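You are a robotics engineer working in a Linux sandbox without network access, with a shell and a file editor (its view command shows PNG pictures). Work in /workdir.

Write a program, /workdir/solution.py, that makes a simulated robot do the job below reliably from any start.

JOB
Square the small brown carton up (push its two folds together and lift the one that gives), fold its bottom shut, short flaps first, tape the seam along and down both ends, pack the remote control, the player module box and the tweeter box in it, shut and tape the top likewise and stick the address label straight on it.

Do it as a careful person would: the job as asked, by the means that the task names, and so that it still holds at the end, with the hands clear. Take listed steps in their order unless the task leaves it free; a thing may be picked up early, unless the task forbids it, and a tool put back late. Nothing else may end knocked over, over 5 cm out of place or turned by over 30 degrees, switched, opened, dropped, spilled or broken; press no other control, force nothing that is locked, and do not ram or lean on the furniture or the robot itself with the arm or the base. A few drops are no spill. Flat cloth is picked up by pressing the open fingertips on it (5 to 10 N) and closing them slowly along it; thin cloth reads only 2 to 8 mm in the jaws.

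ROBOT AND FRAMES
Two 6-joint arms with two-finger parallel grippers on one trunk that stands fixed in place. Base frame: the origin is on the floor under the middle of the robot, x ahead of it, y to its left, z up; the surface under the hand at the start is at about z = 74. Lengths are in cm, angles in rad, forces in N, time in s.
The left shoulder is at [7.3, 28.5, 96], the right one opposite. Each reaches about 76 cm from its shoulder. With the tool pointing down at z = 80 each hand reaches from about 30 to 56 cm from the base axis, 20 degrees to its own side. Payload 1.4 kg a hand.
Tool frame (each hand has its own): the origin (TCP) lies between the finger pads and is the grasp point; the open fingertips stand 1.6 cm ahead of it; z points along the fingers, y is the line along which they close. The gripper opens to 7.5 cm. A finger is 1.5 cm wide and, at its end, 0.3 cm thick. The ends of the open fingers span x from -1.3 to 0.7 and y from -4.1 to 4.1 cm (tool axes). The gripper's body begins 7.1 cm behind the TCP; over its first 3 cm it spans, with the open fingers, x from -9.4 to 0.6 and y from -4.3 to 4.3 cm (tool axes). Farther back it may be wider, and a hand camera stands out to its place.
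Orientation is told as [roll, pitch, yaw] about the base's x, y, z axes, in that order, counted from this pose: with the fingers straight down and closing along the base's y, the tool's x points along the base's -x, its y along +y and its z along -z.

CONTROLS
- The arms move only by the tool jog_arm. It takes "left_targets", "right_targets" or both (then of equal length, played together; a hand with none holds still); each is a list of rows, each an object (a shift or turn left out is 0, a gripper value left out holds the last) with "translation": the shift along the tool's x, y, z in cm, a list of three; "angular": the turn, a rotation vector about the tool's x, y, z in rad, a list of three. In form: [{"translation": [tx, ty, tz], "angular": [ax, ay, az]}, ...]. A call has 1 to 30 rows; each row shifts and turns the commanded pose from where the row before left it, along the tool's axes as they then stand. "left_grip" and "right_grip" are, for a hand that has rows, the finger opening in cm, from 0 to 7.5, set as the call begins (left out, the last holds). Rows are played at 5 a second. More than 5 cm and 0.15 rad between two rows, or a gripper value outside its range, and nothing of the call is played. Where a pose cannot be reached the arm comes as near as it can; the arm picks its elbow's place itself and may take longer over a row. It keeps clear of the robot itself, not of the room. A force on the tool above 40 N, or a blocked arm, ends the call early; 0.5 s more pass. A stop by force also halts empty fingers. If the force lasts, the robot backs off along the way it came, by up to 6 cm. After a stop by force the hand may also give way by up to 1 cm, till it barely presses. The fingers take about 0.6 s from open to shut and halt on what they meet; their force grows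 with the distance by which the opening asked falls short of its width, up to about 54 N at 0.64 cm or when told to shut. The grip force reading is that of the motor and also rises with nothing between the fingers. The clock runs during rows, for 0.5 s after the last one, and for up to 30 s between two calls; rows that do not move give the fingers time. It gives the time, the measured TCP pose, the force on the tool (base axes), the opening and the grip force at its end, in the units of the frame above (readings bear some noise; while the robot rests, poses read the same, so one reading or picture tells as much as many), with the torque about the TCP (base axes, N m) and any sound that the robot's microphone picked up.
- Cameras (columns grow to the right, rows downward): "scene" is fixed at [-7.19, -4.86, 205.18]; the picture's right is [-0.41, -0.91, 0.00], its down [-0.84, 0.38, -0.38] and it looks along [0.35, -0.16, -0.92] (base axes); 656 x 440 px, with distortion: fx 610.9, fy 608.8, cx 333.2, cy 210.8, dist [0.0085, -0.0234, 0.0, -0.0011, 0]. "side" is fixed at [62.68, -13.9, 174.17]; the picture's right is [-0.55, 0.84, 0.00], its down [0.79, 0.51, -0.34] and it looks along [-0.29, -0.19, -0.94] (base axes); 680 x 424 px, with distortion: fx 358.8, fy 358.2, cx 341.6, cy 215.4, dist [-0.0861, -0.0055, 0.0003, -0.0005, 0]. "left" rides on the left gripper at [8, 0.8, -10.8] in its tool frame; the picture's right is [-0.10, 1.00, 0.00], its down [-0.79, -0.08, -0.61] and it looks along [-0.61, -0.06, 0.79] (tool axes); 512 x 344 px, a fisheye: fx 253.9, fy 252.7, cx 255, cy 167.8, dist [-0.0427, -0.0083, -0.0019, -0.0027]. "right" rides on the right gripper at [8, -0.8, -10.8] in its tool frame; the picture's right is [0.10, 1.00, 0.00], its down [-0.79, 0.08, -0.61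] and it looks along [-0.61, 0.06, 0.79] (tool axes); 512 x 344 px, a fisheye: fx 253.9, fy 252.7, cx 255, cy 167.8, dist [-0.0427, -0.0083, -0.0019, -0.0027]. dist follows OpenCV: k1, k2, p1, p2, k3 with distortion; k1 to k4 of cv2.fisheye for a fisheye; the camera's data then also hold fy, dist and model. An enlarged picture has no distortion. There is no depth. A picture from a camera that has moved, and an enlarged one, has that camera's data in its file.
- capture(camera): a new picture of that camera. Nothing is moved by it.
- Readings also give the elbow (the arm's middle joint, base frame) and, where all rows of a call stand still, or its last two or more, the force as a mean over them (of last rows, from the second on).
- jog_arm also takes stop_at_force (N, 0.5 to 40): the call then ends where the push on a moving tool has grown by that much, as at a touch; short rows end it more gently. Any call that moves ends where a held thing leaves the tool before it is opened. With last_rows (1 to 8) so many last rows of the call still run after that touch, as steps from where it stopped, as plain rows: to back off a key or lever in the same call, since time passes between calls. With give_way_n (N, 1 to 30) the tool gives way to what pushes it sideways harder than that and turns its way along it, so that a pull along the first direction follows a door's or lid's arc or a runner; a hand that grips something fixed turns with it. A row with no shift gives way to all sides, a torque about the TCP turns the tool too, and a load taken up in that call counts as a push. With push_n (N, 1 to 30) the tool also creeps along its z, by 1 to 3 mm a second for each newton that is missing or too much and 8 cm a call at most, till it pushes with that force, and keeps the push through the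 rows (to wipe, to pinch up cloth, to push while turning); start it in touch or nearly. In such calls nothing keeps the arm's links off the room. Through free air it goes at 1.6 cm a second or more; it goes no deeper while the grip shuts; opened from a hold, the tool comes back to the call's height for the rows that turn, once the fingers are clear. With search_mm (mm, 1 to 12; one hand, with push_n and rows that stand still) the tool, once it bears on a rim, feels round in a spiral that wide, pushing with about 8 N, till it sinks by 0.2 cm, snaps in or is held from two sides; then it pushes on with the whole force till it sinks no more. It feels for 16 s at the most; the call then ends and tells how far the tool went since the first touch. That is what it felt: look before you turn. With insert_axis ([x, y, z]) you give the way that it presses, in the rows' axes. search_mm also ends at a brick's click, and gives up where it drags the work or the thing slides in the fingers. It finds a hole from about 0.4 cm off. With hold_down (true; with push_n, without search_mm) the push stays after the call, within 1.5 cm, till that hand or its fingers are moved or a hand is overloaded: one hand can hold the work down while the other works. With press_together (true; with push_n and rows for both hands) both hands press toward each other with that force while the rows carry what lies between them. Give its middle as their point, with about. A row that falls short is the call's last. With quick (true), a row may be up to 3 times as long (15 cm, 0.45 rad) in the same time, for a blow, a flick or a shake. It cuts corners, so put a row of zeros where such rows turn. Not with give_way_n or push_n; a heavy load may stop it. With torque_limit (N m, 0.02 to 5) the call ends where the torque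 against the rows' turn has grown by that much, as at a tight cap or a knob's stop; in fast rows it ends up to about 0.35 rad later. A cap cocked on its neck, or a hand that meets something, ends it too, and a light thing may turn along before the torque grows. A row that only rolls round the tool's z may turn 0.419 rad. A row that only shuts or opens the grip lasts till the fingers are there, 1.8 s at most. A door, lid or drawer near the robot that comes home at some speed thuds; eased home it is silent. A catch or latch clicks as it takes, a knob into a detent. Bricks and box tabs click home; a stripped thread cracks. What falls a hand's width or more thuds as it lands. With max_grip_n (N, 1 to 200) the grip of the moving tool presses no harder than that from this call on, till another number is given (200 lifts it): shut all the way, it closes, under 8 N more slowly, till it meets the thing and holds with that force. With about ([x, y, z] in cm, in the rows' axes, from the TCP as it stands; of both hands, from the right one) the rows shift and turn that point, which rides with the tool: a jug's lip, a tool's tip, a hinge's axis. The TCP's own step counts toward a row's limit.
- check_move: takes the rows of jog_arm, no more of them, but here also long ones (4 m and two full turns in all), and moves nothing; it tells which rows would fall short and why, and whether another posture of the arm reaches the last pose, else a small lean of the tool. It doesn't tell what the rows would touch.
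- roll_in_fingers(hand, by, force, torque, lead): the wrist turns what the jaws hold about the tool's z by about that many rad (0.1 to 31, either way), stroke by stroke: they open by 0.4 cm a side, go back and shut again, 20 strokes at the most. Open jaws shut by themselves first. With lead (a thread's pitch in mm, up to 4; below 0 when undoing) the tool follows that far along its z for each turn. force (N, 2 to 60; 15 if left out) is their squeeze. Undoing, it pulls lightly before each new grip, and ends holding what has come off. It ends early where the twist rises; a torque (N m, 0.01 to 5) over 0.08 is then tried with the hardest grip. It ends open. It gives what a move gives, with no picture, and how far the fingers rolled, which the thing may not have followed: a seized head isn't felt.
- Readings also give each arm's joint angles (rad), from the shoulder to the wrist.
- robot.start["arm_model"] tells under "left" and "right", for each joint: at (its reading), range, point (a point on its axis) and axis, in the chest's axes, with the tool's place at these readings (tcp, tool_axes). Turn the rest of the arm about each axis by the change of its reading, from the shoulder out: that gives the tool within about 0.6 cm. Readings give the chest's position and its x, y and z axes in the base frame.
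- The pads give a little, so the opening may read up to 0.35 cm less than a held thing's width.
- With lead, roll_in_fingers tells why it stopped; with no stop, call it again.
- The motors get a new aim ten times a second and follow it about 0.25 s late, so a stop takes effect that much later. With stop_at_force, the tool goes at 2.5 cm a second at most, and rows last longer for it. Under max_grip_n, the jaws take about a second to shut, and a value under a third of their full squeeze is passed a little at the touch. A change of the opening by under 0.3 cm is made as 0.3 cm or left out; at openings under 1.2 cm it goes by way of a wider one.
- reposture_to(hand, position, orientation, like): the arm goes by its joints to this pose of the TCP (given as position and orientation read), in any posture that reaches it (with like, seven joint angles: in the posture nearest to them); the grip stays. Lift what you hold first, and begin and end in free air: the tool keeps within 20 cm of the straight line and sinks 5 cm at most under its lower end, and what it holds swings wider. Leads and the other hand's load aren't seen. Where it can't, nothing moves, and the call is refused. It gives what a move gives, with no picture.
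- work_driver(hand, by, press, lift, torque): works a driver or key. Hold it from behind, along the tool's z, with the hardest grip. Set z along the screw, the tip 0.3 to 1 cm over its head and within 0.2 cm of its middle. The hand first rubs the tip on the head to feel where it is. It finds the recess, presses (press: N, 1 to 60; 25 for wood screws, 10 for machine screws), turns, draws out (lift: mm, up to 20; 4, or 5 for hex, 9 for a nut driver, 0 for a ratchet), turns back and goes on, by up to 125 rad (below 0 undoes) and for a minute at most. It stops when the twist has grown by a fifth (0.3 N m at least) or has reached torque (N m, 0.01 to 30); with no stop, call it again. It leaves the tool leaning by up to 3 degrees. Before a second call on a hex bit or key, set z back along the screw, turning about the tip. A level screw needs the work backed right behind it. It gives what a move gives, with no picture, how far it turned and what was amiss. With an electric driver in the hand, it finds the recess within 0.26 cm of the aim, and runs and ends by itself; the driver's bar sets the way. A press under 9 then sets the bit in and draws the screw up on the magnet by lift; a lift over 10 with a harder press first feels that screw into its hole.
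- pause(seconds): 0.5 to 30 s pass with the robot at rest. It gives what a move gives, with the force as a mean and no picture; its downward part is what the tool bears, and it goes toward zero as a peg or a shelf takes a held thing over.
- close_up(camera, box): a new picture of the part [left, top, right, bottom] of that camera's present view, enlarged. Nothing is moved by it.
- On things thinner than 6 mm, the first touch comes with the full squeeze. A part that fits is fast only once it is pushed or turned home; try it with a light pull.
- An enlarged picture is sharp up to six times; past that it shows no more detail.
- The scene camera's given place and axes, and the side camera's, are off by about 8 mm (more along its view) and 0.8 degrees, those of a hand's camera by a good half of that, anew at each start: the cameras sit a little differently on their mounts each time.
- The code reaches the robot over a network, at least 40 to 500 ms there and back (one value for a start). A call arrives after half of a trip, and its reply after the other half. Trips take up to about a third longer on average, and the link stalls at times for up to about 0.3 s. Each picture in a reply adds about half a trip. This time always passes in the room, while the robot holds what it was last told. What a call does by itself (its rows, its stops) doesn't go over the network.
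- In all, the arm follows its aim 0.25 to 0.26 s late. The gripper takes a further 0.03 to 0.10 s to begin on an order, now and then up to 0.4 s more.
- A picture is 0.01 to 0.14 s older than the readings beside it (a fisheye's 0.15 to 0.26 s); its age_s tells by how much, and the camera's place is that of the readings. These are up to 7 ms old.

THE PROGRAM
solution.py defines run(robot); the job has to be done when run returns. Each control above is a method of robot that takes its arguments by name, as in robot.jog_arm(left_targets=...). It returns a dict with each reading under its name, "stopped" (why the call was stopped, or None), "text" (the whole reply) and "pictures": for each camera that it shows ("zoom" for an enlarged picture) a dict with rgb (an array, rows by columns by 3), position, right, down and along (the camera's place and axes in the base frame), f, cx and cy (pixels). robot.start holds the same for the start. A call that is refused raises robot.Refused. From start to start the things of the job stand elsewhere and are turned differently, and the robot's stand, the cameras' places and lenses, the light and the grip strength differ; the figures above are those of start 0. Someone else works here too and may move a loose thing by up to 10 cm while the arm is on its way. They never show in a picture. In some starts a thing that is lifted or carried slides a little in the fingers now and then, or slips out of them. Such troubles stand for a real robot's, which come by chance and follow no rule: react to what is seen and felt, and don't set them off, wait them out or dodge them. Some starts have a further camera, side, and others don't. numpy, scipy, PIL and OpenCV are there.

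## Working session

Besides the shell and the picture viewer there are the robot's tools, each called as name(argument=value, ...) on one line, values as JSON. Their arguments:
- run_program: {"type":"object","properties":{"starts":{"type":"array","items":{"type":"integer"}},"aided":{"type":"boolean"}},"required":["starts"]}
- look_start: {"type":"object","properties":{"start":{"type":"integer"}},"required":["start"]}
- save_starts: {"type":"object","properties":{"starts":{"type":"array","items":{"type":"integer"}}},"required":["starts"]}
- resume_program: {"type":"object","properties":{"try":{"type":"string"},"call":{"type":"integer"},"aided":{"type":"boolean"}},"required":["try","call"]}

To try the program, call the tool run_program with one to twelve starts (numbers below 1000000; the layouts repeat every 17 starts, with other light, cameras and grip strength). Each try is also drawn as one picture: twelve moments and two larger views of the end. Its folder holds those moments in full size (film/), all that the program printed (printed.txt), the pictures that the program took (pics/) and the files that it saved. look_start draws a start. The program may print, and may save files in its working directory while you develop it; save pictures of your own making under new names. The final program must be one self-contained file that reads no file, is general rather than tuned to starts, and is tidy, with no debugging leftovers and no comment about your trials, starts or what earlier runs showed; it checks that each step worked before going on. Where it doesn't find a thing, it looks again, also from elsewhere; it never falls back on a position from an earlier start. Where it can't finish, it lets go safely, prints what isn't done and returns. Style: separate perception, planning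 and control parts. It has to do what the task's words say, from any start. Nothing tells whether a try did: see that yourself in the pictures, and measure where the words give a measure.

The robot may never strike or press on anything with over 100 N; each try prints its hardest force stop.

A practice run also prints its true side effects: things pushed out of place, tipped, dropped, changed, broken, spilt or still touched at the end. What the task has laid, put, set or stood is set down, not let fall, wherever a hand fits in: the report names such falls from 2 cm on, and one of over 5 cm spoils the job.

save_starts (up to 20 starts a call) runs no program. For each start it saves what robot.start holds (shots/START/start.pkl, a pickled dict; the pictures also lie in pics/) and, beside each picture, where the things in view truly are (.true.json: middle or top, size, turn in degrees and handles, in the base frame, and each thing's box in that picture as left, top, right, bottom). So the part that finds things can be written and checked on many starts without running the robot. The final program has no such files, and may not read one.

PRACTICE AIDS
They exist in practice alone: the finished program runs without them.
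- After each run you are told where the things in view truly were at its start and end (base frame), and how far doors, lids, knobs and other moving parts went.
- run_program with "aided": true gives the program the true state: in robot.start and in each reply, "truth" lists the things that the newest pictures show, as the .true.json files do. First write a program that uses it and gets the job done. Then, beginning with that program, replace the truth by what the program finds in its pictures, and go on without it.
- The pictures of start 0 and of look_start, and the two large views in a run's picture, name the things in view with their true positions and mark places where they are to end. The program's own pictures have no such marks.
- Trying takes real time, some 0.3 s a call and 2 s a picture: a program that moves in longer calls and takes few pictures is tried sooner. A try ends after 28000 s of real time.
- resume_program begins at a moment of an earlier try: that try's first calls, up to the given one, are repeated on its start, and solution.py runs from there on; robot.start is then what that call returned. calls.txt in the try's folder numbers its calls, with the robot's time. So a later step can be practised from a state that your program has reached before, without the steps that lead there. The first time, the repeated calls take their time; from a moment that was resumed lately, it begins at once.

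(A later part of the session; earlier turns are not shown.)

```bash
cd /workdir && cat src/f_work.py src/g_job.py; cat dev/harness.py
```

```text
# =============================================================================
# The job: seeing, planning and moving put together
# =============================================================================

class Work:
    def __init__(self, robot):
        self.calibration = Calibration()
        self.arms = Arms(robot, self.calibration)
        self.eyes = Eyes(robot, self.arms, self.calibration)
        self.world = World()
        self.spot = None

    def choose(self, ways, *without):
        """The numbers of the best ways, and their room. A single hand also keeps clear of the other one."""
        others = None if len(ways) == 2 else self.arms.balls(OTHER[next(iter(ways))])
        return choose(self.calibration, ways, self.world.obstacles(*without), others)

    def approach(self, name, *plans, busy=False):
        """Take the hands to where the first good plan for a thing begins, and see that the thing is still there.

        Returns the plan's stages. A hand that has no part in it makes way, unless it is busy.
        """
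        def made(plan):
            return plan(self.world.carton if name == 'carton' else self.world.places[name])

        for _ in range(3):
            rated = []
            for plan in plans:
                ways = made(plan)
                rated.append((*(self.choose(ways, name) if busy else choose(self.calibration, ways, self.world.obstacles(name))), plan))
                if rated[-1][1] > 1:
                    break
            numbers, room, plan = max(rated, key=lambda rating: rating[1])
            if room < -1.5:
                raise Trouble(f'the hands have no room at the {name}')
            ways, before = made(plan), self.world.place(name)
            self.go_to(ways, numbers, busy)
            self.look(name, stay=busy)
            apart, turned = distance(before, self.world.place(name))
            if apart < 2.5 and turned < .25:
                stages = chosen(made(plan), numbers)
                if apart + 10 * turned > .7:
                    self.arms.move(stages['ready'])
                return stages
        raise Trouble(f'the {name} does not stay in its place')

    def go_to(self, ways, numbers, busy=False):
        """Take the hands to the first poses of these ways."""
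        goals = {hand: ways[hand].poses[number, 0] for hand, number in numbers.items()}
        if len(ways) == 1 and not busy:
            (hand, number), = numbers.items()
            arm = self.calibration.arm(hand)
            needed = arm.balls(arm.solve(ways[hand].poses[number])[0], WIDE_OPEN).reshape(-1, 4)
            if ball_gaps(self.arms.balls(OTHER[hand]), needed).min() < 7:
                goals[OTHER[hand]] = self.view(OTHER[hand], origin(goals[hand]), 38, others=needed + [0, 0, 0, 5])
        self.travel(goals, {hand: ways[hand].opening for hand in ways if hand not in self.arms.loads})

    def play(self, stages, **paces):
        for name, pace in paces.items():
            self.arms.move(stages[name], pace)

    def release(self, hand, name, place, opening):
        self.arms.loads.pop(hand, None)
        self.arms.grip({hand: opening})
        self.world.places[name] = place
        self.world.held.discard(name)

    def travel(self, goals, grips=None, without=(), pace=1.):
        """Take the hands through free air to poses, together if they can."""
        arms, obstacles = self.arms, self.world.obstacles(*without)
        openings = {hand: max(arms.opening(hand), (grips or {}).get(hand, 0)) for hand in HANDS}

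        def balls(hand, joints):
            return self.calibration.arm(hand).balls(joints, openings[hand], arms.load_balls(hand))

        for order in permutations(goals):
            routes = {}
            for hand in order:
                arm, other = self.calibration.arm(hand), OTHER[hand]
                others = balls(other, routes[other][-1] if other in routes else arms.joints(other))
                goal = np.clip(arm.solve(goals[hand])[0], JOINT_LOW, JOINT_HIGH)
                routes[hand] = route(arm, arms.joints(hand), goal, openings[hand], arms.load_balls(hand), obstacles, others)
                if routes[hand] is None:
                    break
            else:
                break
        else:
            raise Trouble('there is no clear way for the hands')
        together = in_step(routes)
        turns = [{hand: way[1:]} for hand, way in routes.items()]
        if len(routes) == 2:
            swept = [balls(hand, np.linspace(way[:-1], way[1:], 20)) for hand, way in together.items()]
            gaps = ball_gaps(*swept).min(-1)
            if gaps.min() > min(3, gaps[0, 0] - .3, gaps[-1, -1] - .3):
                turns = [{hand: way[1:] for hand, way in together.items()}]
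        for ways in turns:
            arms.follow(ways, pace, {hand: opening for hand, opening in (grips or {}).items() if hand in ways})

    def view(self, hand, target, far, liking=lambda joints: 0, others=None):
        """A pose from which the hand's camera sees a point, clear of other balls or else of the other arm."""
        poses = viewing(target, far * span(.9, 1.2, .15), span(.6, 1.5, .15), bearing(hand, target) + span(-1.4, 1.4, .35),
                        span(-1, 1, .5))
        joints = self.calibration.arm(hand).solve(poses)[0]
        eyes, screens = apply(poses, Calibration.LENS), self.world.obstacles('carton') + TRUNK
        hidden = np.mean([screens.hide(target + vec(aside, 0, 8), eyes) for aside in (-5, 0, 5)], 0)
        ways = Ways(WIDE_OPEN, liking(joints) - stride(joints, self.arms.joints(hand)) / 80 - 6 * hidden,
                    load=self.arms.load_balls(hand), slack=np.full(HAND_BALLS, -2.), look=[poses])
        others = self.arms.balls(OTHER[hand]) if others is None else others
        return poses[choose(self.calibration, {hand: ways}, self.world.obstacles(), others)[0][hand]]

    def look_around(self, targets=None, far=38):
        """Pictures from all cameras, with those of the hands on a point each, by default on either side of the table."""
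        targets = targets or {LEFT: apply(self.world.table, vec(20, 22)), RIGHT: apply(self.world.table, vec(88, 22))}
        left, arm = self.view(LEFT, targets[LEFT], far, others=np.array([[30, -50, 105, 22.]])), self.calibration.arm(LEFT)
        right = self.view(RIGHT, targets[RIGHT], far, others=arm.balls(arm.solve(left)[0], WIDE_OPEN))
        self.travel({LEFT: left, RIGHT: right})
        return self.eyes.take(*HANDS, *self.eyes.fixed)

    def watch(self, name):
        middle = origin(self.world.carton.middle if name == 'carton' else self.world.places[name])
        return self.eyes.watch(middle, 25 if name == 'carton' else 20)

    def sight(self, name, pictures, first=False):
        """Find a thing in pictures: where it was or, failing that, anywhere on the table."""
        if not first and recognise(self.world, name, self.world.place(name), pictures, self.calibration):
            return True
        guess = search(self.world, name, pictures)
        return guess is not None and recognise(self.world, name, guess, pictures, self.calibration, 2)

    def glance(self, name):
        return self.sight(name, self.watch(name))

    def look(self, name, stay=False):
        """See where a thing is now. Unless the hands have to stay, they look from elsewhere if need be."""
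        if not self.glance(name) and not stay:
            self.seek(name, self.eyes.take(*self.eyes.fixed))

    def seek(self, name, pictures, first=False):
        """Find a thing in these pictures or in further ones from other places."""
        if self.sight(name, pictures, first):
            return
        tries = [] if first else [dict.fromkeys(HANDS, origin(self.world.place(name)))]
        tries += [{hand: apply(self.world.table, vec(52 + SIDE[hand] * aside, deep)) for hand in HANDS}
                  for aside, deep in ((25, 30), (10, 18), (40, 12))]
        if not any(self.sight(name, self.look_around(targets, 32), first) for targets in tries):
            raise Trouble(f'the {name} is nowhere to be seen')

    def judge(self, *outcomes):
        """See which of these states the carton is in, and return its number."""
        pictures = self.eyes.watch(origin(outcomes[0].middle), 25)
        for doubt in (1.5, 3, 3):
            fits = [fit_carton(self.world, outcome, pictures, self.calibration, doubt) for outcome in outcomes]
            best = int(np.argmax([estimate.support for _, estimate in fits]))
            self.world.carton = fits[best][0] if fits[best][1].support > .45 else outcomes[0]
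            if fits[best][1].support > .45:
                return best
            if doubt > 2:
                pictures = self.look_around(dict.fromkeys(HANDS, origin(outcomes[0].middle)))
        raise Trouble('the carton is not as expected')


# =============================================================================
# The job: finding the things and calibrating the arms
# =============================================================================

def survey(work):
    world, eyes, arms, calibration = work.world, work.eyes, work.arms, work.calibration
    find_table(world, list(eyes.first.values()))
    world.carton = Carton(0, 0, 0, shear=FLAT).placed(world.table @ shift(52, 20))
    work.seek('carton', list(eyes.first.values()), first=True)
    target, pictures = origin(world.carton.foot), []
    for hand in HANDS * 5:
        earlier = np.array([picture.joints[hand] for picture in pictures] + [arms.joints(hand)])

        def novelty(joints):
            return 2 * np.minimum(norm((joints[:, None] - earlier) * [1, 1, 1, 1.5, 1.5, .7]).min(1), 1.5)

        work.travel({hand: work.view(hand, target, 32, novelty)}, {hand: WIDE_OPEN})
        pictures += eyes.take(hand)
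    around = work.look_around()
    for hand in HANDS:
        find_mount(calibration, [picture for picture in pictures + around if picture.camera == hand])
    if not calibrate(world, calibration, eyes.zoom(target, 26) + pictures):
        raise Trouble('the views of the carton do not agree')
    pictures = around + pictures[-4:]
    for picture in pictures:
        picture.place(calibration)
    find_table(world, pictures + list(eyes.first.values()))
    if 'leaflet' in world.places:
        recognise(world, 'leaflet', world.places['leaflet'], around, calibration)
    for name in ('tape gun', 'label', *BERTHS):
        work.seek(name, pictures, first=True)
    world.clutter = find_clutter(world, pictures)


# =============================================================================
# The job: squaring the carton up and turning it
# =============================================================================

FLAP_GRIP = 20


def pick_up(work, hand, name, plan):
    """Take a thing by a plan, whose stages are returned."""
    arms, places, (size, _) = work.arms, work.world.places, GOODS[name]
    for _ in range(4):
        stages = work.approach(name, plan)
        expected, opening = places[name], arms.opening(hand)
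        arms.move(stages['lower'], .5)
        work.glance(name)
        if distance(expected, places[name])[0] < 1.3 and arms.miss(hand)[2] < .8:
            arms.grip({hand: 0}, 12)
            shape = np.array([[x, 0, size[2] / 2, 2.4] for x in (2 - size[0] / 2, 0, size[0] / 2 - 2)])
            arms.loads[hand] = Load(inverse(arms.aims[hand].pose) @ expected, shape, .8)
            if abs(arms.opening(hand) - size[1]) < .8:
                arms.move(stages['lift'], .5)
            if abs(arms.opening(hand) - size[1]) < .8:
                work.world.held.add(name)
                return stages
            work.release(hand, name, places[name], opening)
        arms.move(stages['ready'])
        work.look(name)
    raise Trouble(f'the {name} cannot be picked up')


def set_aside(work, name, zone, upright=False):
    arms, world = work.arms, work.world
    hand, goal = siding(work.calibration, world, name, zone, upright)
    stages = pick_up(work, hand, name, lambda place: carrying(hand, name, place, goal))
    work.travel({hand: stages['arrive'][hand][0].pose})
    arms.move(stages['set_down'], .4)
    work.release(hand, name, goal, min(arms.opening(hand) + 2, WIDE_OPEN))
    arms.move(stages['leave'])


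def make_room(work):
    """Choose where to work, move aside the goods that lie there, and slide the flat carton into reach."""
    arms, world = work.arms, work.world
    work.spot = work_spot(work.calibration, world)
    goal = squaring_spot(work.calibration, world, work.spot)
    zone = squaring_zone(world.carton, goal) + work_zone(work.spot)
    for _ in range(8):
        crowding = in_the_way(world, zone)
        apart, turned = distance(world.carton.foot, goal)
        if crowding:
            set_aside(work, min(crowding, key=lambda name: norm(origin(world.places[name]) - SHOULDER[LEFT])), zone)
            continue
        if apart < 2.5 and turned < .12:
            return
        halfway = at(origin(blend(world.carton.foot, goal, .6))) @ attitude(world.carton.foot)
        stages = work.approach('carton', lambda carton: dragging(carton, goal), lambda carton: dragging(carton, halfway, [RIGHT]))
        for name in GOODS:
            work.glance(name)
        if not in_the_way(world, zone):
            work.play(stages, press=.4, drag=.4, leave=.6)
            world.carton = world.carton.placed(goal if LEFT in stages['drag'] else halfway)
            work.look('carton')
    raise Trouble('the flat carton does not come to its place')


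def square_up(work):
    world = work.world

    def sheared(shear):
        return replace(world.carton, shear=shear).placed(lower_wall(world.carton) @ shift(WIDTH / 2 * np.cos(shear)))

    for attempt in range(10):
        if abs(world.carton.shear - QUARTER) < .06:
            return
        if world.carton.shear < .3:
            stages = work.approach('carton', partial(squeezing, higher=(0, .12, -.12)[attempt % 3]))
            work.play(stages, lower=.5, pinch=.25, squeeze=.5)
            if attempt:
                work.play(stages, strain=.5)
            work.play(stages, lift=.25, leave=.4)
            work.judge(sheared(.5), sheared(FLAT))
        else:
            stages = work.approach('carton', bending)
            work.play(stages, lower=.5, push=.35, clear=.8, bend=.35)
            time.sleep(3)
            work.play(stages, leave=.35)
            work.judge(sheared(1.5), world.carton)
    raise Trouble('the carton does not stay square')


def stand_up(work):
    """Turn the lying carton by a quarter, its near mouth going up, onto the work spot."""
    arms, world = work.arms, work.world
    for _ in range(3):
        stages = work.approach('carton', lambda carton: raising(carton, work.spot))
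        work.play(stages, reach=.5)
        arms.grip({LEFT: 0}, FLAP_GRIP)
        work.play(stages, swing=.6)
        arms.grip({LEFT: 1.6})
        work.play(stages, settle=.3, leave=.6)
        if not work.judge(world.carton.rolled().placed(work.spot), world.carton):
            return
    raise Trouble('the carton does not stand up')


def lay_down(work):
    """Turn the upright carton by a quarter, its near side going up."""
    world, goal = work.world, work.spot @ LAID_DOWN
    for _ in range(3):
        stages = work.approach('carton', lambda carton: tipping(carton, goal))
        work.play(stages, pinch=.3, swing=.5, lower=.3, leave=.4)
        if not work.judge(world.carton.rolled().placed(goal), world.carton):
            return
    raise Trouble('the carton does not lie down')


# =============================================================================
# The job: shutting and taping
# =============================================================================

def shut(work):
    """Fold the upper flaps in, the short ones first. The left hand stays on them; its way off is returned."""
    arms, world = work.arms, work.world
    short = work.approach('carton', tucking)
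    work.play(short, lower=.6, fold=.35, hold=.35, leave=.6)
    world.carton = world.carton.folded({LEFT_END: 1.55, RIGHT_END: 1.55})
    near = work.approach('carton', creasing, busy=True)
    work.play(near, reach=.5)
    arms.grip({LEFT: 0}, FLAP_GRIP)
    work.play(near, start=.6)
    arms.move({RIGHT: [raised(arms.aims[RIGHT].pose, 0) @ shift(z=-9)]}, .6)
    work.play(near, finish=.6)
    world.carton = world.carton.folded({NEAR: 1.})
    far = work.approach('carton', closing_far, busy=True)['fold'][RIGHT]
    arms.move({RIGHT: far, LEFT: [pushing(arms.aims[LEFT].pose, aim.wrench[:3] * [-.7, -.7, 0]) for aim in far]}, .3)
    arms.grip({LEFT: 1.6})
    work.play(near, back=.6, leave=.6)
    world.carton = world.carton.folded({NEAR: .55, FAR: QUARTER})
    lid = work.approach('carton', pressing, busy=True)
    work.play(lid, lower=.6, fold=.3, press=.5)
    arms.move({RIGHT: [far[-1].pose, raised(far[-1].pose, 3) @ shift(z=-5)]}, .7)
    world.carton = world.carton.folded({NEAR: QUARTER})
    work.glance('carton')
    return lid['leave']
"""dev wrapper: logging, truth, checkpoints"""
import sys,pickle,time,os,traceback,builtins; sys.dont_write_bytecode=True
import sol; from sol import *
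np.set_printoptions(precision=1,suppress=True,linewidth=250)
D=np.radians; DEG=np.degrees
class G: tube_n=-99; n=0; truth={}; fresh={}; work=None; step=''; clock=0; keep=True; out=None; verbose=False
def log(*a):
    s=' '.join(f'{x:.2f}' if isinstance(x,(float,np.floating)) else str(x) for x in a)
    s=' '.join(s.replace('[ ','[').replace('[ ','[').replace(' ]',']').replace('. ',' ').replace('.]',']').split())
    builtins.print(f'{G.n} {s}',file=G.out or open('log.txt','a'))
def walls():
    F=G.fresh
    if 'C right wall' in F and 'C left wall' in F: G.truth.update(F); G.tube_n=G.n
class Proxy:
    def __init__(s,robot): s.r=robot; s.start=robot.start; s.Refused=robot.Refused; s.note(robot.start)
    def __getstate__(s): return {'r':None}
    def note(s,r):
        G.clock=r.get('clock',G.clock)
        if r.get('truth'): G.fresh={t['name'].replace('small brown carton','C').strip():t for t in r.get('truth',[])}; G.truth.update({k:t for k,t in G.fresh.items() if k not in('C right wall','C left wall')}); walls()
    def call(s,name,k):
        G.n+=1; r=getattr(s.r,name)(**k); s.note(r)
        extra=[l for l in r.get('text','').splitlines() if l.strip() and not l.startswith(('clock','left_','right_','chest','left joints','right joints','truth','truly','head pan'))]
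        if extra and name not in('capture','close_up'): log('TEXT',' / '.join(extra)[:200])
        if name=='jog_arm':
            a=G.work.arms; pickle.dump((G.n,G.step,dict(a.commands),dict(a.aims),{k:v for k,v in r.items() if k not in('pictures','text','truth')},list(a.loads),[h for h in HANDS if h+'_targets' in k]),open('hist.pkl','ab')); pickle.dump((G.n,G.fresh),open('truth.pkl','ab'))
        return r
    def jog_arm(s,**k): return s.call('jog_arm',k)
    def capture(s,**k): return s.call('capture',k)
    def close_up(s,**k): return s.call('close_up',k)
    def check_move(s,**k): return s.call('check_move',k)
_pic=Eyes._picture
def _picture(self,camera,data):
    p=_pic(self,camera,data); p.n=G.n
    if G.keep:
        d=dict(data); d['rgb']=cv2.imencode('.png',data['rgb'])[1]
        pickle.dump(dict(n=G.n,step=G.step,camera=camera,data=d,readings={k:v for k,v in self.arms.readings.items() if k not in('pictures','text','truth')},loads=p.loads,truth=dict(G.truth),fresh=list(G.fresh)),open('obs.pkl','ab'))
    return p
Eyes._picture=_picture
TN={'tape gun':('red tape gun',0,2),'label':('address label',90,1),'remote control':('remote control',90,1),'player module box':('player module box',0,1),'tweeter box':('tweeter box',0,.5)}
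def angles():
    nm=lambda k:''.join('K' if w=='back' else w[0].upper() if i==0 else w[0] for i,w in enumerate(k.split()[1:3]))
    return ' '.join(f"{nm(k)}{t['now']:.0f}" for k,t in sorted(G.fresh.items()) if 'now' in t and k.startswith('C ') and abs(t['now'])>2.5 and 'back wall' not in k and 'left wall' not in k and not('wall' in k and abs(t['now']-91)<2))
def tube(T=None):
    T=T or G.truth; c=lambda k:np.array(T['C '+k]['centre'])
    u=unit(c('right wall')-c('left wall')); w=-unit(np.array(T['C right wall']['axis'])); n=unit(np.cross(u,w)); P=at((c('right wall')+c('left wall'))/2); P[:3,:3]=np.column_stack([np.cross(w,n),w,n]); return P
def safe(default):
    def deco(f):
        def g(*a,**k):
            try: return f(*a,**k)
            except Exception as e: log('DEVERR',f.__name__,repr(e)[:60]); return default
        return g
    return deco
@safe(np.zeros(3))
def off(world,name,place=None):
    P=world.place(name) if place is None else place
    if name=='carton' and G.n-G.tube_n<4: T=tube(); c,a,per=origin(T),heading(T),1
    elif name in TN and TN[name][0] in G.truth: t=G.truth[TN[name][0]]; c,a,per=np.array(t['centre']),D(t['yaw']+TN[name][1]),TN[name][2]
    else: return np.zeros(3)
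    return np.r_[(origin(P)-c)[:2],DEG(wrap(heading(P)-a,per*np.pi))]
_rec=sol.recognise; _fc=sol.fit_carton
def _recognise(world,name,guess,pictures,cal,doubt=1.3):
    ok=_rec(world,name,guess,pictures,cal,doubt)
    if name!='carton':
        e=off(world,name) if ok else None
        if not ok or norm(e[:2])>.8 or abs(e[2])>5 or G.verbose: log('see',name[:5],e)
    return ok
def _fit_carton(world,carton,pictures,cal,doubt=1.3):
    c,e=_fc(world,carton,pictures,cal,doubt); o=off(world,'carton',c.foot)
    if G.keep: pickle.dump((G.n,G.step,[getattr(p,'n',0) for p in pictures],carton,doubt,world,cal,c,e.support,o),open('fits.pkl','ab'))
    if e.support<.5 or norm(o[:2])>.6 or abs(o[2])>2.5 or G.verbose: log('fit',''.join(p.camera[:2] for p in pictures),e.support,o,f'sh{DEG(c.shear):.0f}',*([DEG(c.flaps[:4]).round()] if max(c.flaps[:4])>.1 else []))
    return c,e
sol.recognise=_recognise; sol.fit_carton=_fit_carton
@safe(None)
def report(name,hands=HANDS):
    a=G.work.arms; R=attitude(G.work.world.carton.foot)
    if G.tube_n==G.n: T=tube(); s=[origin(T)-TABLE_Z*Z,f'y{DEG(heading(T)):.0f} r{DEG(np.arctan2(-T[2,1],T[2,2])):.0f}']
    else: s=[]
    log(name,*s,angles(),*[x for h in hands for x in (h[0],rotate(inverse(R),apply(a.pose(h),TIP)-apply(a.aims[h].pose,TIP)))])
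class Stage(dict): pass
_chosen=sol.chosen; _move=Arms.move
def chosen_(ways,numbers):
    out={}
    for name,st in _chosen(ways,numbers).items():
        out[name]=st
        for aims in st.values():
            for a in aims: a.name=name
    return out
def move_(self,ways,*a,**k):
    name=getattr(next(iter(ways.values()))[-1],'name','') if 'grips' not in k else 'grip'
    try: return _move(self,ways,*a,**k)
    finally:
        if name and (name in G.show or 'all' in G.show or G.step in G.show): report(name,ways)
sol.chosen=chosen_; Arms.move=move_; G.show=()
def mark(name):
    w=G.work; r=w.arms.readings; w.arms.readings={k:v for k,v in r.items() if k!='pictures'}
    pickle.dump((G.n,w,G.truth),open(f'state_{name}.pkl','wb')); log(f'== {name} t={G.clock:.0f} cpu={time.process_time():.0f}')
def begin(robot,frm=None):
    p=Proxy(robot)
    if frm:
        G.n,w,t=pickle.load(open(f'/workdir/runs/{frm[0]}/state_{frm[1]}.pkl','rb')); G.truth={**t,**G.truth}; w.arms.robot=w.eyes.robot=p
    else: w=Work(p)
    G.work=w; G.robot=p; return w
def go(robot,steps,frm=None):
    try:
        w=begin(robot,frm)
        for name,f in steps:
            G.step=name; mark(name); f(w)
        mark('end')
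    except Exception as e:
        tb=[f for f in traceback.extract_tb(e.__traceback__) if 'harness' not in f.filename]
        log('FAIL',type(e).__name__,str(e)[:150],' '.join(f'{f.name}:{f.lineno}' for f in tb[-6:]))
        mark('fail')
```

```bash
cd /workdir && cat src/c3_fit.py src/c4_eyes.py src/c5_things.py
```

```text
# =============================================================================
# Perception: fitting the outline of a thing to pictures
# =============================================================================

ERRORS = len(Calibration.DOUBT)
HAND_SHAKE, FIXED_SHAKE = np.array([.12] * 3 + [.004] * 3), np.array([.08] * 3 + [.0003] * 3)
EDGE_NOISE = 2.5
COLOUR_STEP = np.float32([.12, .03, .16])


@dataclass
class Model:
    """A thing's boxes as a function of some values, and its colour."""
    boxes: callable
    colour: str
    inner_edges: float = 0.


@dataclass
class Estimate:
    """The calibration's errors followed by a thing's values, with their joint certainty.

    The support is the share of the outline in view that was found in the pictures.
    """
    mean: np.ndarray
    certainty: np.ndarray
    support: float = 0.
    edges: int = 0

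    @staticmethod
    def guess(calibration, values, doubt):
        return Estimate(np.r_[calibration.errors, values],
                        block_diag(calibration.certainty, np.diag(np.asarray(doubt, float) ** -2)))

    @property
    def values(self):
        return self.mean[ERRORS:]

    @property
    def doubt(self):
        return np.sqrt(np.diag(np.linalg.inv(self.certainty)))[ERRORS:]


def leading(certainty, count):
    """The certainty of the first values alone."""
    return np.linalg.inv(np.linalg.inv(certainty)[:count, :count])


def contours(boxes, eye):
    """Points on the edges that bound the boxes as seen from the eye: their box, their place in it, the way out."""
    found = []
    for number, (size, seen_from) in enumerate(zip(boxes.sizes, apply(inverse(boxes.poses), eye))):
        for axis in np.flatnonzero(size > 1.5):
            along, one, two = np.roll(np.eye(3), -axis, 0)
            count = int(size[axis] ** .8 * 1.4)
            for faces in product((one, -one), (two, -two)):
                corner = sum(faces) * size / 2
                if ((seen_from - corner) @ faces[0] > 0) != ((seen_from - corner) @ faces[1] > 0):
                    out = (seen_from - corner) @ one * two - (seen_from - corner) @ two * one
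                    found += [(number, corner + along * size[axis] * ((step + .5) / count - .5), out * (out @ sum(faces)), along)
                              for step in range(count)]
    numbers, places, outward, along = map(np.array, zip(*found))
    return numbers, places, rotate(boxes.poses[numbers], unit(outward)), rotate(boxes.poses[numbers], along)


class Outline:
    """Points of a thing's outline in a picture, each with the likeliest edges on a line across it."""

    def __init__(self, picture, model, boxes, obstacles):
        self.picture, self.colour = picture, model.colour
        eye = origin(picture.pose)
        numbers, places, outward, along = contours(boxes, eye)
        points = apply(boxes.poses[numbers], places)
        outer = ~boxes.hide(eye, eye + 3 * (points + .04 * outward - eye)) & ~boxes.hide(eye, eye + 3 * (points + .7 * outward - eye))
        weights = np.where(outer, 1., model.inner_edges)
        used = (weights > 0) & picture.shows(points + .04 * outward + .05 * unit(eye - points), obstacles + boxes)
        self.numbers, self.places, self.outer, self.weights = numbers[used], places[used], outer[used], weights[used]
        self.pixels = picture.project(points[used])
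        self.normals = unit(picture.project((points + .1 * along)[used]) - self.pixels)[:, ::-1] * [1, -1]
        self.normals *= np.sign((self.normals * (picture.project((points + .1 * outward)[used]) - self.pixels)).sum(1))[:, None]

    def offsets(self, cameras, poses):
        """How far out, in pixels, the points come to lie for other poses of the camera or of the boxes."""
        points = apply((self.picture.pose @ inverse(cameras))[..., None, :, :], apply(poses[..., self.numbers, :, :], self.places))
        return ((self.picture.project(points) - self.pixels) * self.normals).sum(-1)

    def edges(self, reach):
        """The offsets and the strengths of the three best edges within reach of each point."""
        lines = self.pixels[:, None] + np.arange(-reach - 4, reach + 5)[:, None] * self.normals[:, None]
        aside = self.normals[:, None, ::-1] * [2, -2]
        colours = sum(cv2.remap(self.picture.colours, np.float32(lines + side * aside), None, cv2.INTER_LINEAR)
                      for side in (-1, 0, 1)) / 3
        step = norm((colours[:, 2:-4] - colours[:, 4:-2]) / COLOUR_STEP)
        before, step, after = step[:, :-2], step[:, 1:-1], step[:, 2:]
        alike = likeness((colours[:, :-2] + colours[:, 1:-1] + colours[:, 2:]) / 3, self.colour)
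        strengths = (alike[:, :-6] * (1 - np.where(self.outer, .85, 0)[:, None] * alike[:, 6:]) * step ** 2 / (step ** 2 + .3)
                     * (step > np.maximum(before, after)) * pick(self.picture.valid, lines[:, 4:-4]))
        offsets = np.arange(-reach, reach + 1) + np.clip((after - before) / (4 * step - 2 * before - 2 * after + 1e-9), -.5, .5)
        best = np.argsort(-strengths, 1)[:, :3]
        return np.take_along_axis(offsets, best, 1), np.take_along_axis(strengths, best, 1) * self.weights[:, None]


def align(slopes, offsets, strengths, centre, certainty, blur):
    """The change of the unknowns that best lays the points on their edges, its certainty, and each point's support."""
    def nearest(changes, width, some=slice(None)):
        misses = offsets[some] - (changes @ slopes[some].T)[..., None]
        supports = strengths[some] * np.exp(-np.float32(misses / width) ** 2 / 2)
        best = supports.argmax(-1)[..., None]
        return np.take_along_axis(misses, best, -1)[..., 0], np.take_along_axis(supports, best, -1)[..., 0]

    def merit(changes, width, skip=1):
        strain = ((changes - centre) @ certainty * (changes - centre)).sum(1)
        return nearest(changes, width, slice(None, None, skip))[1].sum(1) * skip - .5 * strain

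    changes = np.zeros((1, len(centre)))
    if blur > 3:
        spread = np.linalg.cholesky(np.linalg.inv(certainty))
        _, effects, ways = np.linalg.svd(slopes @ spread, full_matrices=False)
        ways = ways[effects > effects[0] / 7] @ spread.T
        trials = centre + 1.2 * np.random.default_rng(0).normal(size=(1500, len(ways))) @ ways
        changes = np.vstack([changes, trials[np.argsort(-merit(trials, blur, len(slopes) // 200 + 1))[:10]]])
    for width in np.geomspace(blur, 1.5, 7):
        misses, supports = nearest(changes, width)
        weighted = np.swapaxes(slopes * supports[..., None], 1, 2) / EDGE_NOISE ** 2
        gained = certainty + weighted @ slopes
        pull = weighted @ misses[..., None] + ((centre - changes) @ certainty)[..., None]
        changes = changes + np.linalg.solve(gained, pull)[..., 0]
    best = np.argmax(merit(changes, 2.))
    return changes[best], gained[best], nearest(changes[best], 2.)[1]


def fit(model, pictures, prior, obstacles=Boxes(), start=None):
    """Improve an estimate by pictures. Without a start that is close already, search as far as its doubt goes."""
    known = len(prior.mean)
    shakes = np.concatenate([HAND_SHAKE if picture.camera in HANDS else FIXED_SHAKE for picture in pictures])
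    centre, certainty = np.r_[prior.mean, 0 * shakes], block_diag(prior.certainty, np.diag(shakes ** -2))
    unknowns = np.r_[prior.mean if start is None else start, 0 * shakes]
    for sweep in range(3):
        values, nudge = unknowns[ERRORS:known], 1e-4
        boxes = model.boxes(*values)
        nudged = np.array([model.boxes(*other).poses for other in values + nudge * np.eye(len(values))])
        found, blur = [], 2.5
        for number, picture in enumerate(pictures):
            shake = known + 6 * number + np.arange(6)
            picture.place(Calibration(unknowns[:ERRORS]), unknowns[shake])
            outline = Outline(picture, model, boxes, obstacles)
            if len(outline.pixels) < 5:
                continue
            columns = np.r_[Calibration.PART[picture.camera], shake]
            cameras = np.array([Calibration(other[:ERRORS]).camera_pose(picture) @ twist(other[shake])
                                for other in unknowns + nudge * np.eye(len(unknowns))[columns]])
            slopes = np.zeros((len(outline.pixels), len(unknowns)))
            slopes[:, columns] = outline.offsets(cameras, boxes.poses).T / nudge
            slopes[:, ERRORS:known] = outline.offsets(picture.pose, nudged).T / nudge
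            reach = 7
            if sweep == 0 and start is None:
                doubt = np.sqrt((slopes @ np.linalg.inv(certainty) * slopes).sum(1).mean())
                reach, blur = int(np.clip(3.5 * doubt, 7, 70)), max(blur, min(doubt / 3, 6))
            found.append((slopes, *outline.edges(reach), outline.outer))
        if not found:
            return replace(prior, support=0., edges=0)
        slopes, offsets, strengths, outer = map(np.concatenate, zip(*found))
        change, gained, supports = align(slopes, offsets, strengths, centre - unknowns, certainty, blur)
        unknowns = unknowns + change
    return Estimate(unknowns[:known], leading(gained, known), supports[outer].sum() / (outer.sum() + 3), outer.sum())


def find_mount(calibration, pictures):
    """Learn how a hand's camera sits from where its pictures show the tips of the open fingers."""
    picture, hand = pictures[0], pictures[0].camera
    tips = vec(.68, [-3.9, 3.9], 1.6)

    def expected(errors):
        trial = Calibration(errors)
        tool = trial.arm(hand).pose(picture.joints[hand])
        return picture.project(apply(picture.pose @ inverse(trial.camera_pose(picture)) @ tool, tips))

    red = cv2.GaussianBlur(np.percentile([picture.rgb[..., 0] for picture in pictures], 70, axis=0), (0, 0), .7)
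    pixels, seen = expected(calibration.errors), []
    for column, row in pixels.astype(int):
        window = red[row - 25:row + 45, column - 30:column + 30]
        parts = ndimage.label(window < (np.percentile(window[-10:], 20) + np.median(window[:30])) / 2)[0]
        rows, columns = np.nonzero(parts == np.argmax(np.bincount(parts[-1], minlength=2)[1:]) + 1)
        if len(rows) < 100 or rows[0] == 0:
            return
        seen.append([column - 30 + columns[rows < rows[0] + 2].mean(), row - 25.5 + rows[0]])
    slopes = np.array([(expected(errors) - pixels).ravel() for errors in calibration.errors + 1e-4 * np.eye(ERRORS)]) / 1e-4
    calibration.certainty = calibration.certainty + slopes @ slopes.T
    calibration.errors = calibration.errors + np.linalg.solve(calibration.certainty, slopes @ (seen - pixels).ravel())


# =============================================================================
# Perception: taking pictures, and what is known of the room
# =============================================================================

GAZE = unit(vec(-.41, 0, .91))


class Eyes:
    def __init__(self, robot, arms, calibration):
        self.robot, self.arms, self.calibration = robot, arms, calibration
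        self.first = {camera: self._picture(camera, data) for camera, data in robot.start['pictures'].items()}
        self.fixed = [camera for camera in self.first if camera not in HANDS]

    def take(self, *cameras):
        time.sleep(.25)
        return [self._picture(camera, self.robot.capture(camera=camera)['pictures'][camera]) for camera in cameras]

    def zoom(self, point, radius):
        """Enlarged pictures of what the fixed cameras see around a point."""
        pictures = []
        for camera in self.fixed:
            whole = self.first[camera]
            half = radius * whole.focal / norm(point - origin(whole.pose))
            box = np.clip(whole.project(point) + [-half, half], 0, whole.valid.shape[::-1]).astype(int)
            if np.min(box[1] - box[0]) >= 20:
                pictures.append(self._picture(camera, self.robot.close_up(camera=camera, box=box.ravel().tolist())['pictures']['zoom']))
        return pictures

    def watch(self, point, radius):
        """Pictures of a point from the hands' cameras that face it, and from the fixed ones."""
        facing = [hand for hand in HANDS if unit(apply(inverse(self.arms.pose(hand)), point) - Calibration.LENS) @ GAZE > .55]
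        return self.take(*facing) + self.zoom(point, radius)

    def _picture(self, camera, data):
        loads = {hand: self.arms.load_balls(hand) for hand in HANDS}
        return Picture(camera, data, self.arms.readings, self.calibration, loads)


class World:
    """Where the things were last seen, and which of them are in a hand."""

    def __init__(self):
        self.table = self.depth = self.carton = None
        self.places, self.held, self.clutter = {}, set(), Boxes()

    def place(self, name):
        return self.carton.foot if name == 'carton' else self.places[name]

    def walls(self):
        return Boxes(self.table @ at([[-10, 0, 50], [0, self.depth + 10, 50]]), [[20, 400, 200], [400, 20, 200]])

    def inset(self, points):
        """How far points are from the table's edges, negative beyond them."""
        along, deep, _ = np.moveaxis(apply(inverse(self.table), points), -1, 0)
        return np.minimum(along, np.minimum(deep, self.depth - deep))

    def obstacles(self, *without):
        boxes = self.walls() + self.clutter
        if self.carton and 'carton' not in without:
            boxes += self.carton.boxes()
        for name, place in self.places.items():
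            if name not in without and name not in self.held:
                boxes += bulk(name, place)
        return boxes


# =============================================================================
# Perception: recognising the things
# =============================================================================

def gun_shape(pose):
    """The red parts of the gun: its hub and its handle."""
    hub = Boxes(pose @ at(HUB) @ turn(Z, np.arange(6) * np.pi / 6), [[2 * HUB_RADIUS, 1.93, .1]] * 6)
    return hub + Boxes(pose @ shift(-8.95, HANDLE_Y, -.55), [12.9, 2.1, 2.8])


# For each thing: its pattern, its colour, and its boxes of that colour as a function of its place.
LOOKS = {'leaflet': (LEAFLET_PATTERN, 'white', lambda foot: standing(foot @ turn(X, -LEAFLET_LEAN), LEAFLET)),
         'tape gun': (GUN_PATTERN, 'red', lambda foot: gun_shape(foot @ GUN_LYING)),
         'label': (LABEL_PATTERN, 'white', lambda foot: standing(foot @ shift(z=LABEL_Z), LABEL)),
         **{name: (goods_pattern(name), colour, partial(standing, size=size)) for name, (size, colour) in GOODS.items()}}
ALL_YAWS = np.arange(48) * np.pi / 24


def find_table(world, pictures):
    """Find the table with the walls along it, and roughly the leaflet that stands at its back."""
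    world.table, world.depth = Overview(pictures).table()
    along, deep, _ = np.moveaxis(apply(inverse(world.table), MAP), -1, 0)
    place, score = Overview(pictures).match(LEAFLET_PATTERN, heading(world.table) + span(-.25, .25, .05),
                                            (deep > 25) & (deep < 56) & (along > 20))
    if score > .15:
        world.places['leaflet'] = on_table(*place)
        world.table, world.depth = Overview(pictures, bulk('leaflet', world.places['leaflet'])).table()


def find_clutter(world, pictures):
    """Boxes over whatever else lies on the table."""
    obstacles = world.obstacles()
    odd = (Overview(pictures, obstacles).evidence('brown', 1) < -.4) & (world.inset(MAP) > 4) & ((obstacles + TRUNK).gap(MAP) > 8)
    cells = [(MAP[rows, columns][0, 0], MAP[rows, columns][-1, -1])
             for rows, columns in ndimage.find_objects(ndimage.label(ndimage.binary_opening(odd, np.ones((2, 2))))[0])]
    return Boxes([at((low + high) / 2 + 2 * Z) for low, high in cells], [high - low + [2, 2, 4] for low, high in cells])


def search(world, name, pictures):
    """Where on the table a thing is likeliest, or None."""
    obstacles = world.obstacles(name)
    free = (world.inset(MAP) > 1) & (obstacles.gap(MAP + Z) > 1)
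    if name != 'carton':
        pattern, yaws = LOOKS[name][0], ALL_YAWS
    elif world.carton.shear < .2:
        pattern, yaws = FLAT_PATTERN, heading(world.table) + span(-1.2, 1.2, .05)
    else:
        height = round(world.carton.height)
        pattern = [('card', height, patch(LENGTH, WIDTH), 1), ('card', height, rim(LENGTH + 8, WIDTH + 12), -.5)]
        yaws = world.carton.yaw + span(-.4, .4, .2)
    place, score = Overview(pictures, obstacles).match(pattern, yaws, free)
    return on_table(*place) if score > .2 else None


def recognise(world, name, guess, pictures, calibration, doubt=1.3):
    """Fit a thing's outline near a guessed place, and note where it is. Tells whether it was there."""
    if name == 'carton':
        carton, estimate = fit_carton(world, world.carton.placed(guess), pictures, calibration, doubt)
        if estimate.support > .4:
            world.carton = carton
        return estimate.support > .4
    _, colour, shape = LOOKS[name]
    estimate = fit(Model(lambda *place: shape(on_table(*place)), colour), pictures,
                   Estimate.guess(calibration, planar(guess), [doubt, doubt, doubt / 9]), world.obstacles(name))
    if estimate.support > .35:
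        world.places[name] = on_table(*estimate.values)
    return estimate.support > .35


def fit_carton(world, carton, pictures, calibration, doubt=1.3):
    """The carton as the pictures show it, near what is expected, and the estimate of its place, shear and flaps."""
    def varied(x, y, yaw, shear, *flaps):
        return replace(carton, x=x, y=y, yaw=yaw, shear=shear, flaps=flaps)

    flat = carton.shear < .1
    doubts = [doubt, doubt, doubt / 14, .005 if flat else .02 if carton.upright else .1]
    doubts += [.003 if flat else .015 + .12 * abs(np.sin(2 * angle)) for angle in carton.flaps]
    prior = Estimate.guess(calibration, [*planar(carton.foot), carton.shear, *carton.flaps], doubts)
    estimate = fit(Model(lambda *values: varied(*values).boxes(), 'card', 0 if flat else .3), pictures, prior, world.obstacles('carton'))
    return varied(*estimate.values), estimate


def calibrate(world, calibration, pictures):
    """Learn the errors of arms and cameras from many views of the flat carton. Tells whether enough of them agree."""
    model = Model(lambda x, y, yaw: Carton(x, y, yaw, shear=FLAT).boxes(), 'card')
    obstacles, agreeing = world.obstacles('carton'), []
    prior = estimate = Estimate.guess(calibration, planar(world.carton.foot), [2, 2, .1])
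    for picture in pictures:
        better = fit(model, [picture], estimate, obstacles)
        if better.support > .4:
            estimate = better
            agreeing.append(picture)
    if any(sum(picture.camera == hand for picture in agreeing) < .7 * sum(picture.camera == hand for picture in pictures) for hand in HANDS):
        return False
    estimate = fit(model, agreeing, prior, obstacles, estimate.mean)
    calibration.errors, calibration.certainty = estimate.mean[:ERRORS], leading(estimate.certainty, ERRORS)
    world.carton = Carton(*estimate.values, shear=FLAT)
    return True


def fit_held(shape, colour, tool, held, doubt, pictures, calibration, obstacles):
    """The pose of a thing in the tool's frame, which may have slid from what is expected, or None if it is not seen."""
    estimate = fit(Model(lambda *slip: shape(tool @ twist(np.array(slip)) @ held), colour), pictures,
                   Estimate.guess(calibration, np.zeros(6), doubt), obstacles)
    return twist(estimate.values) @ held if estimate.support > .35 else None
```

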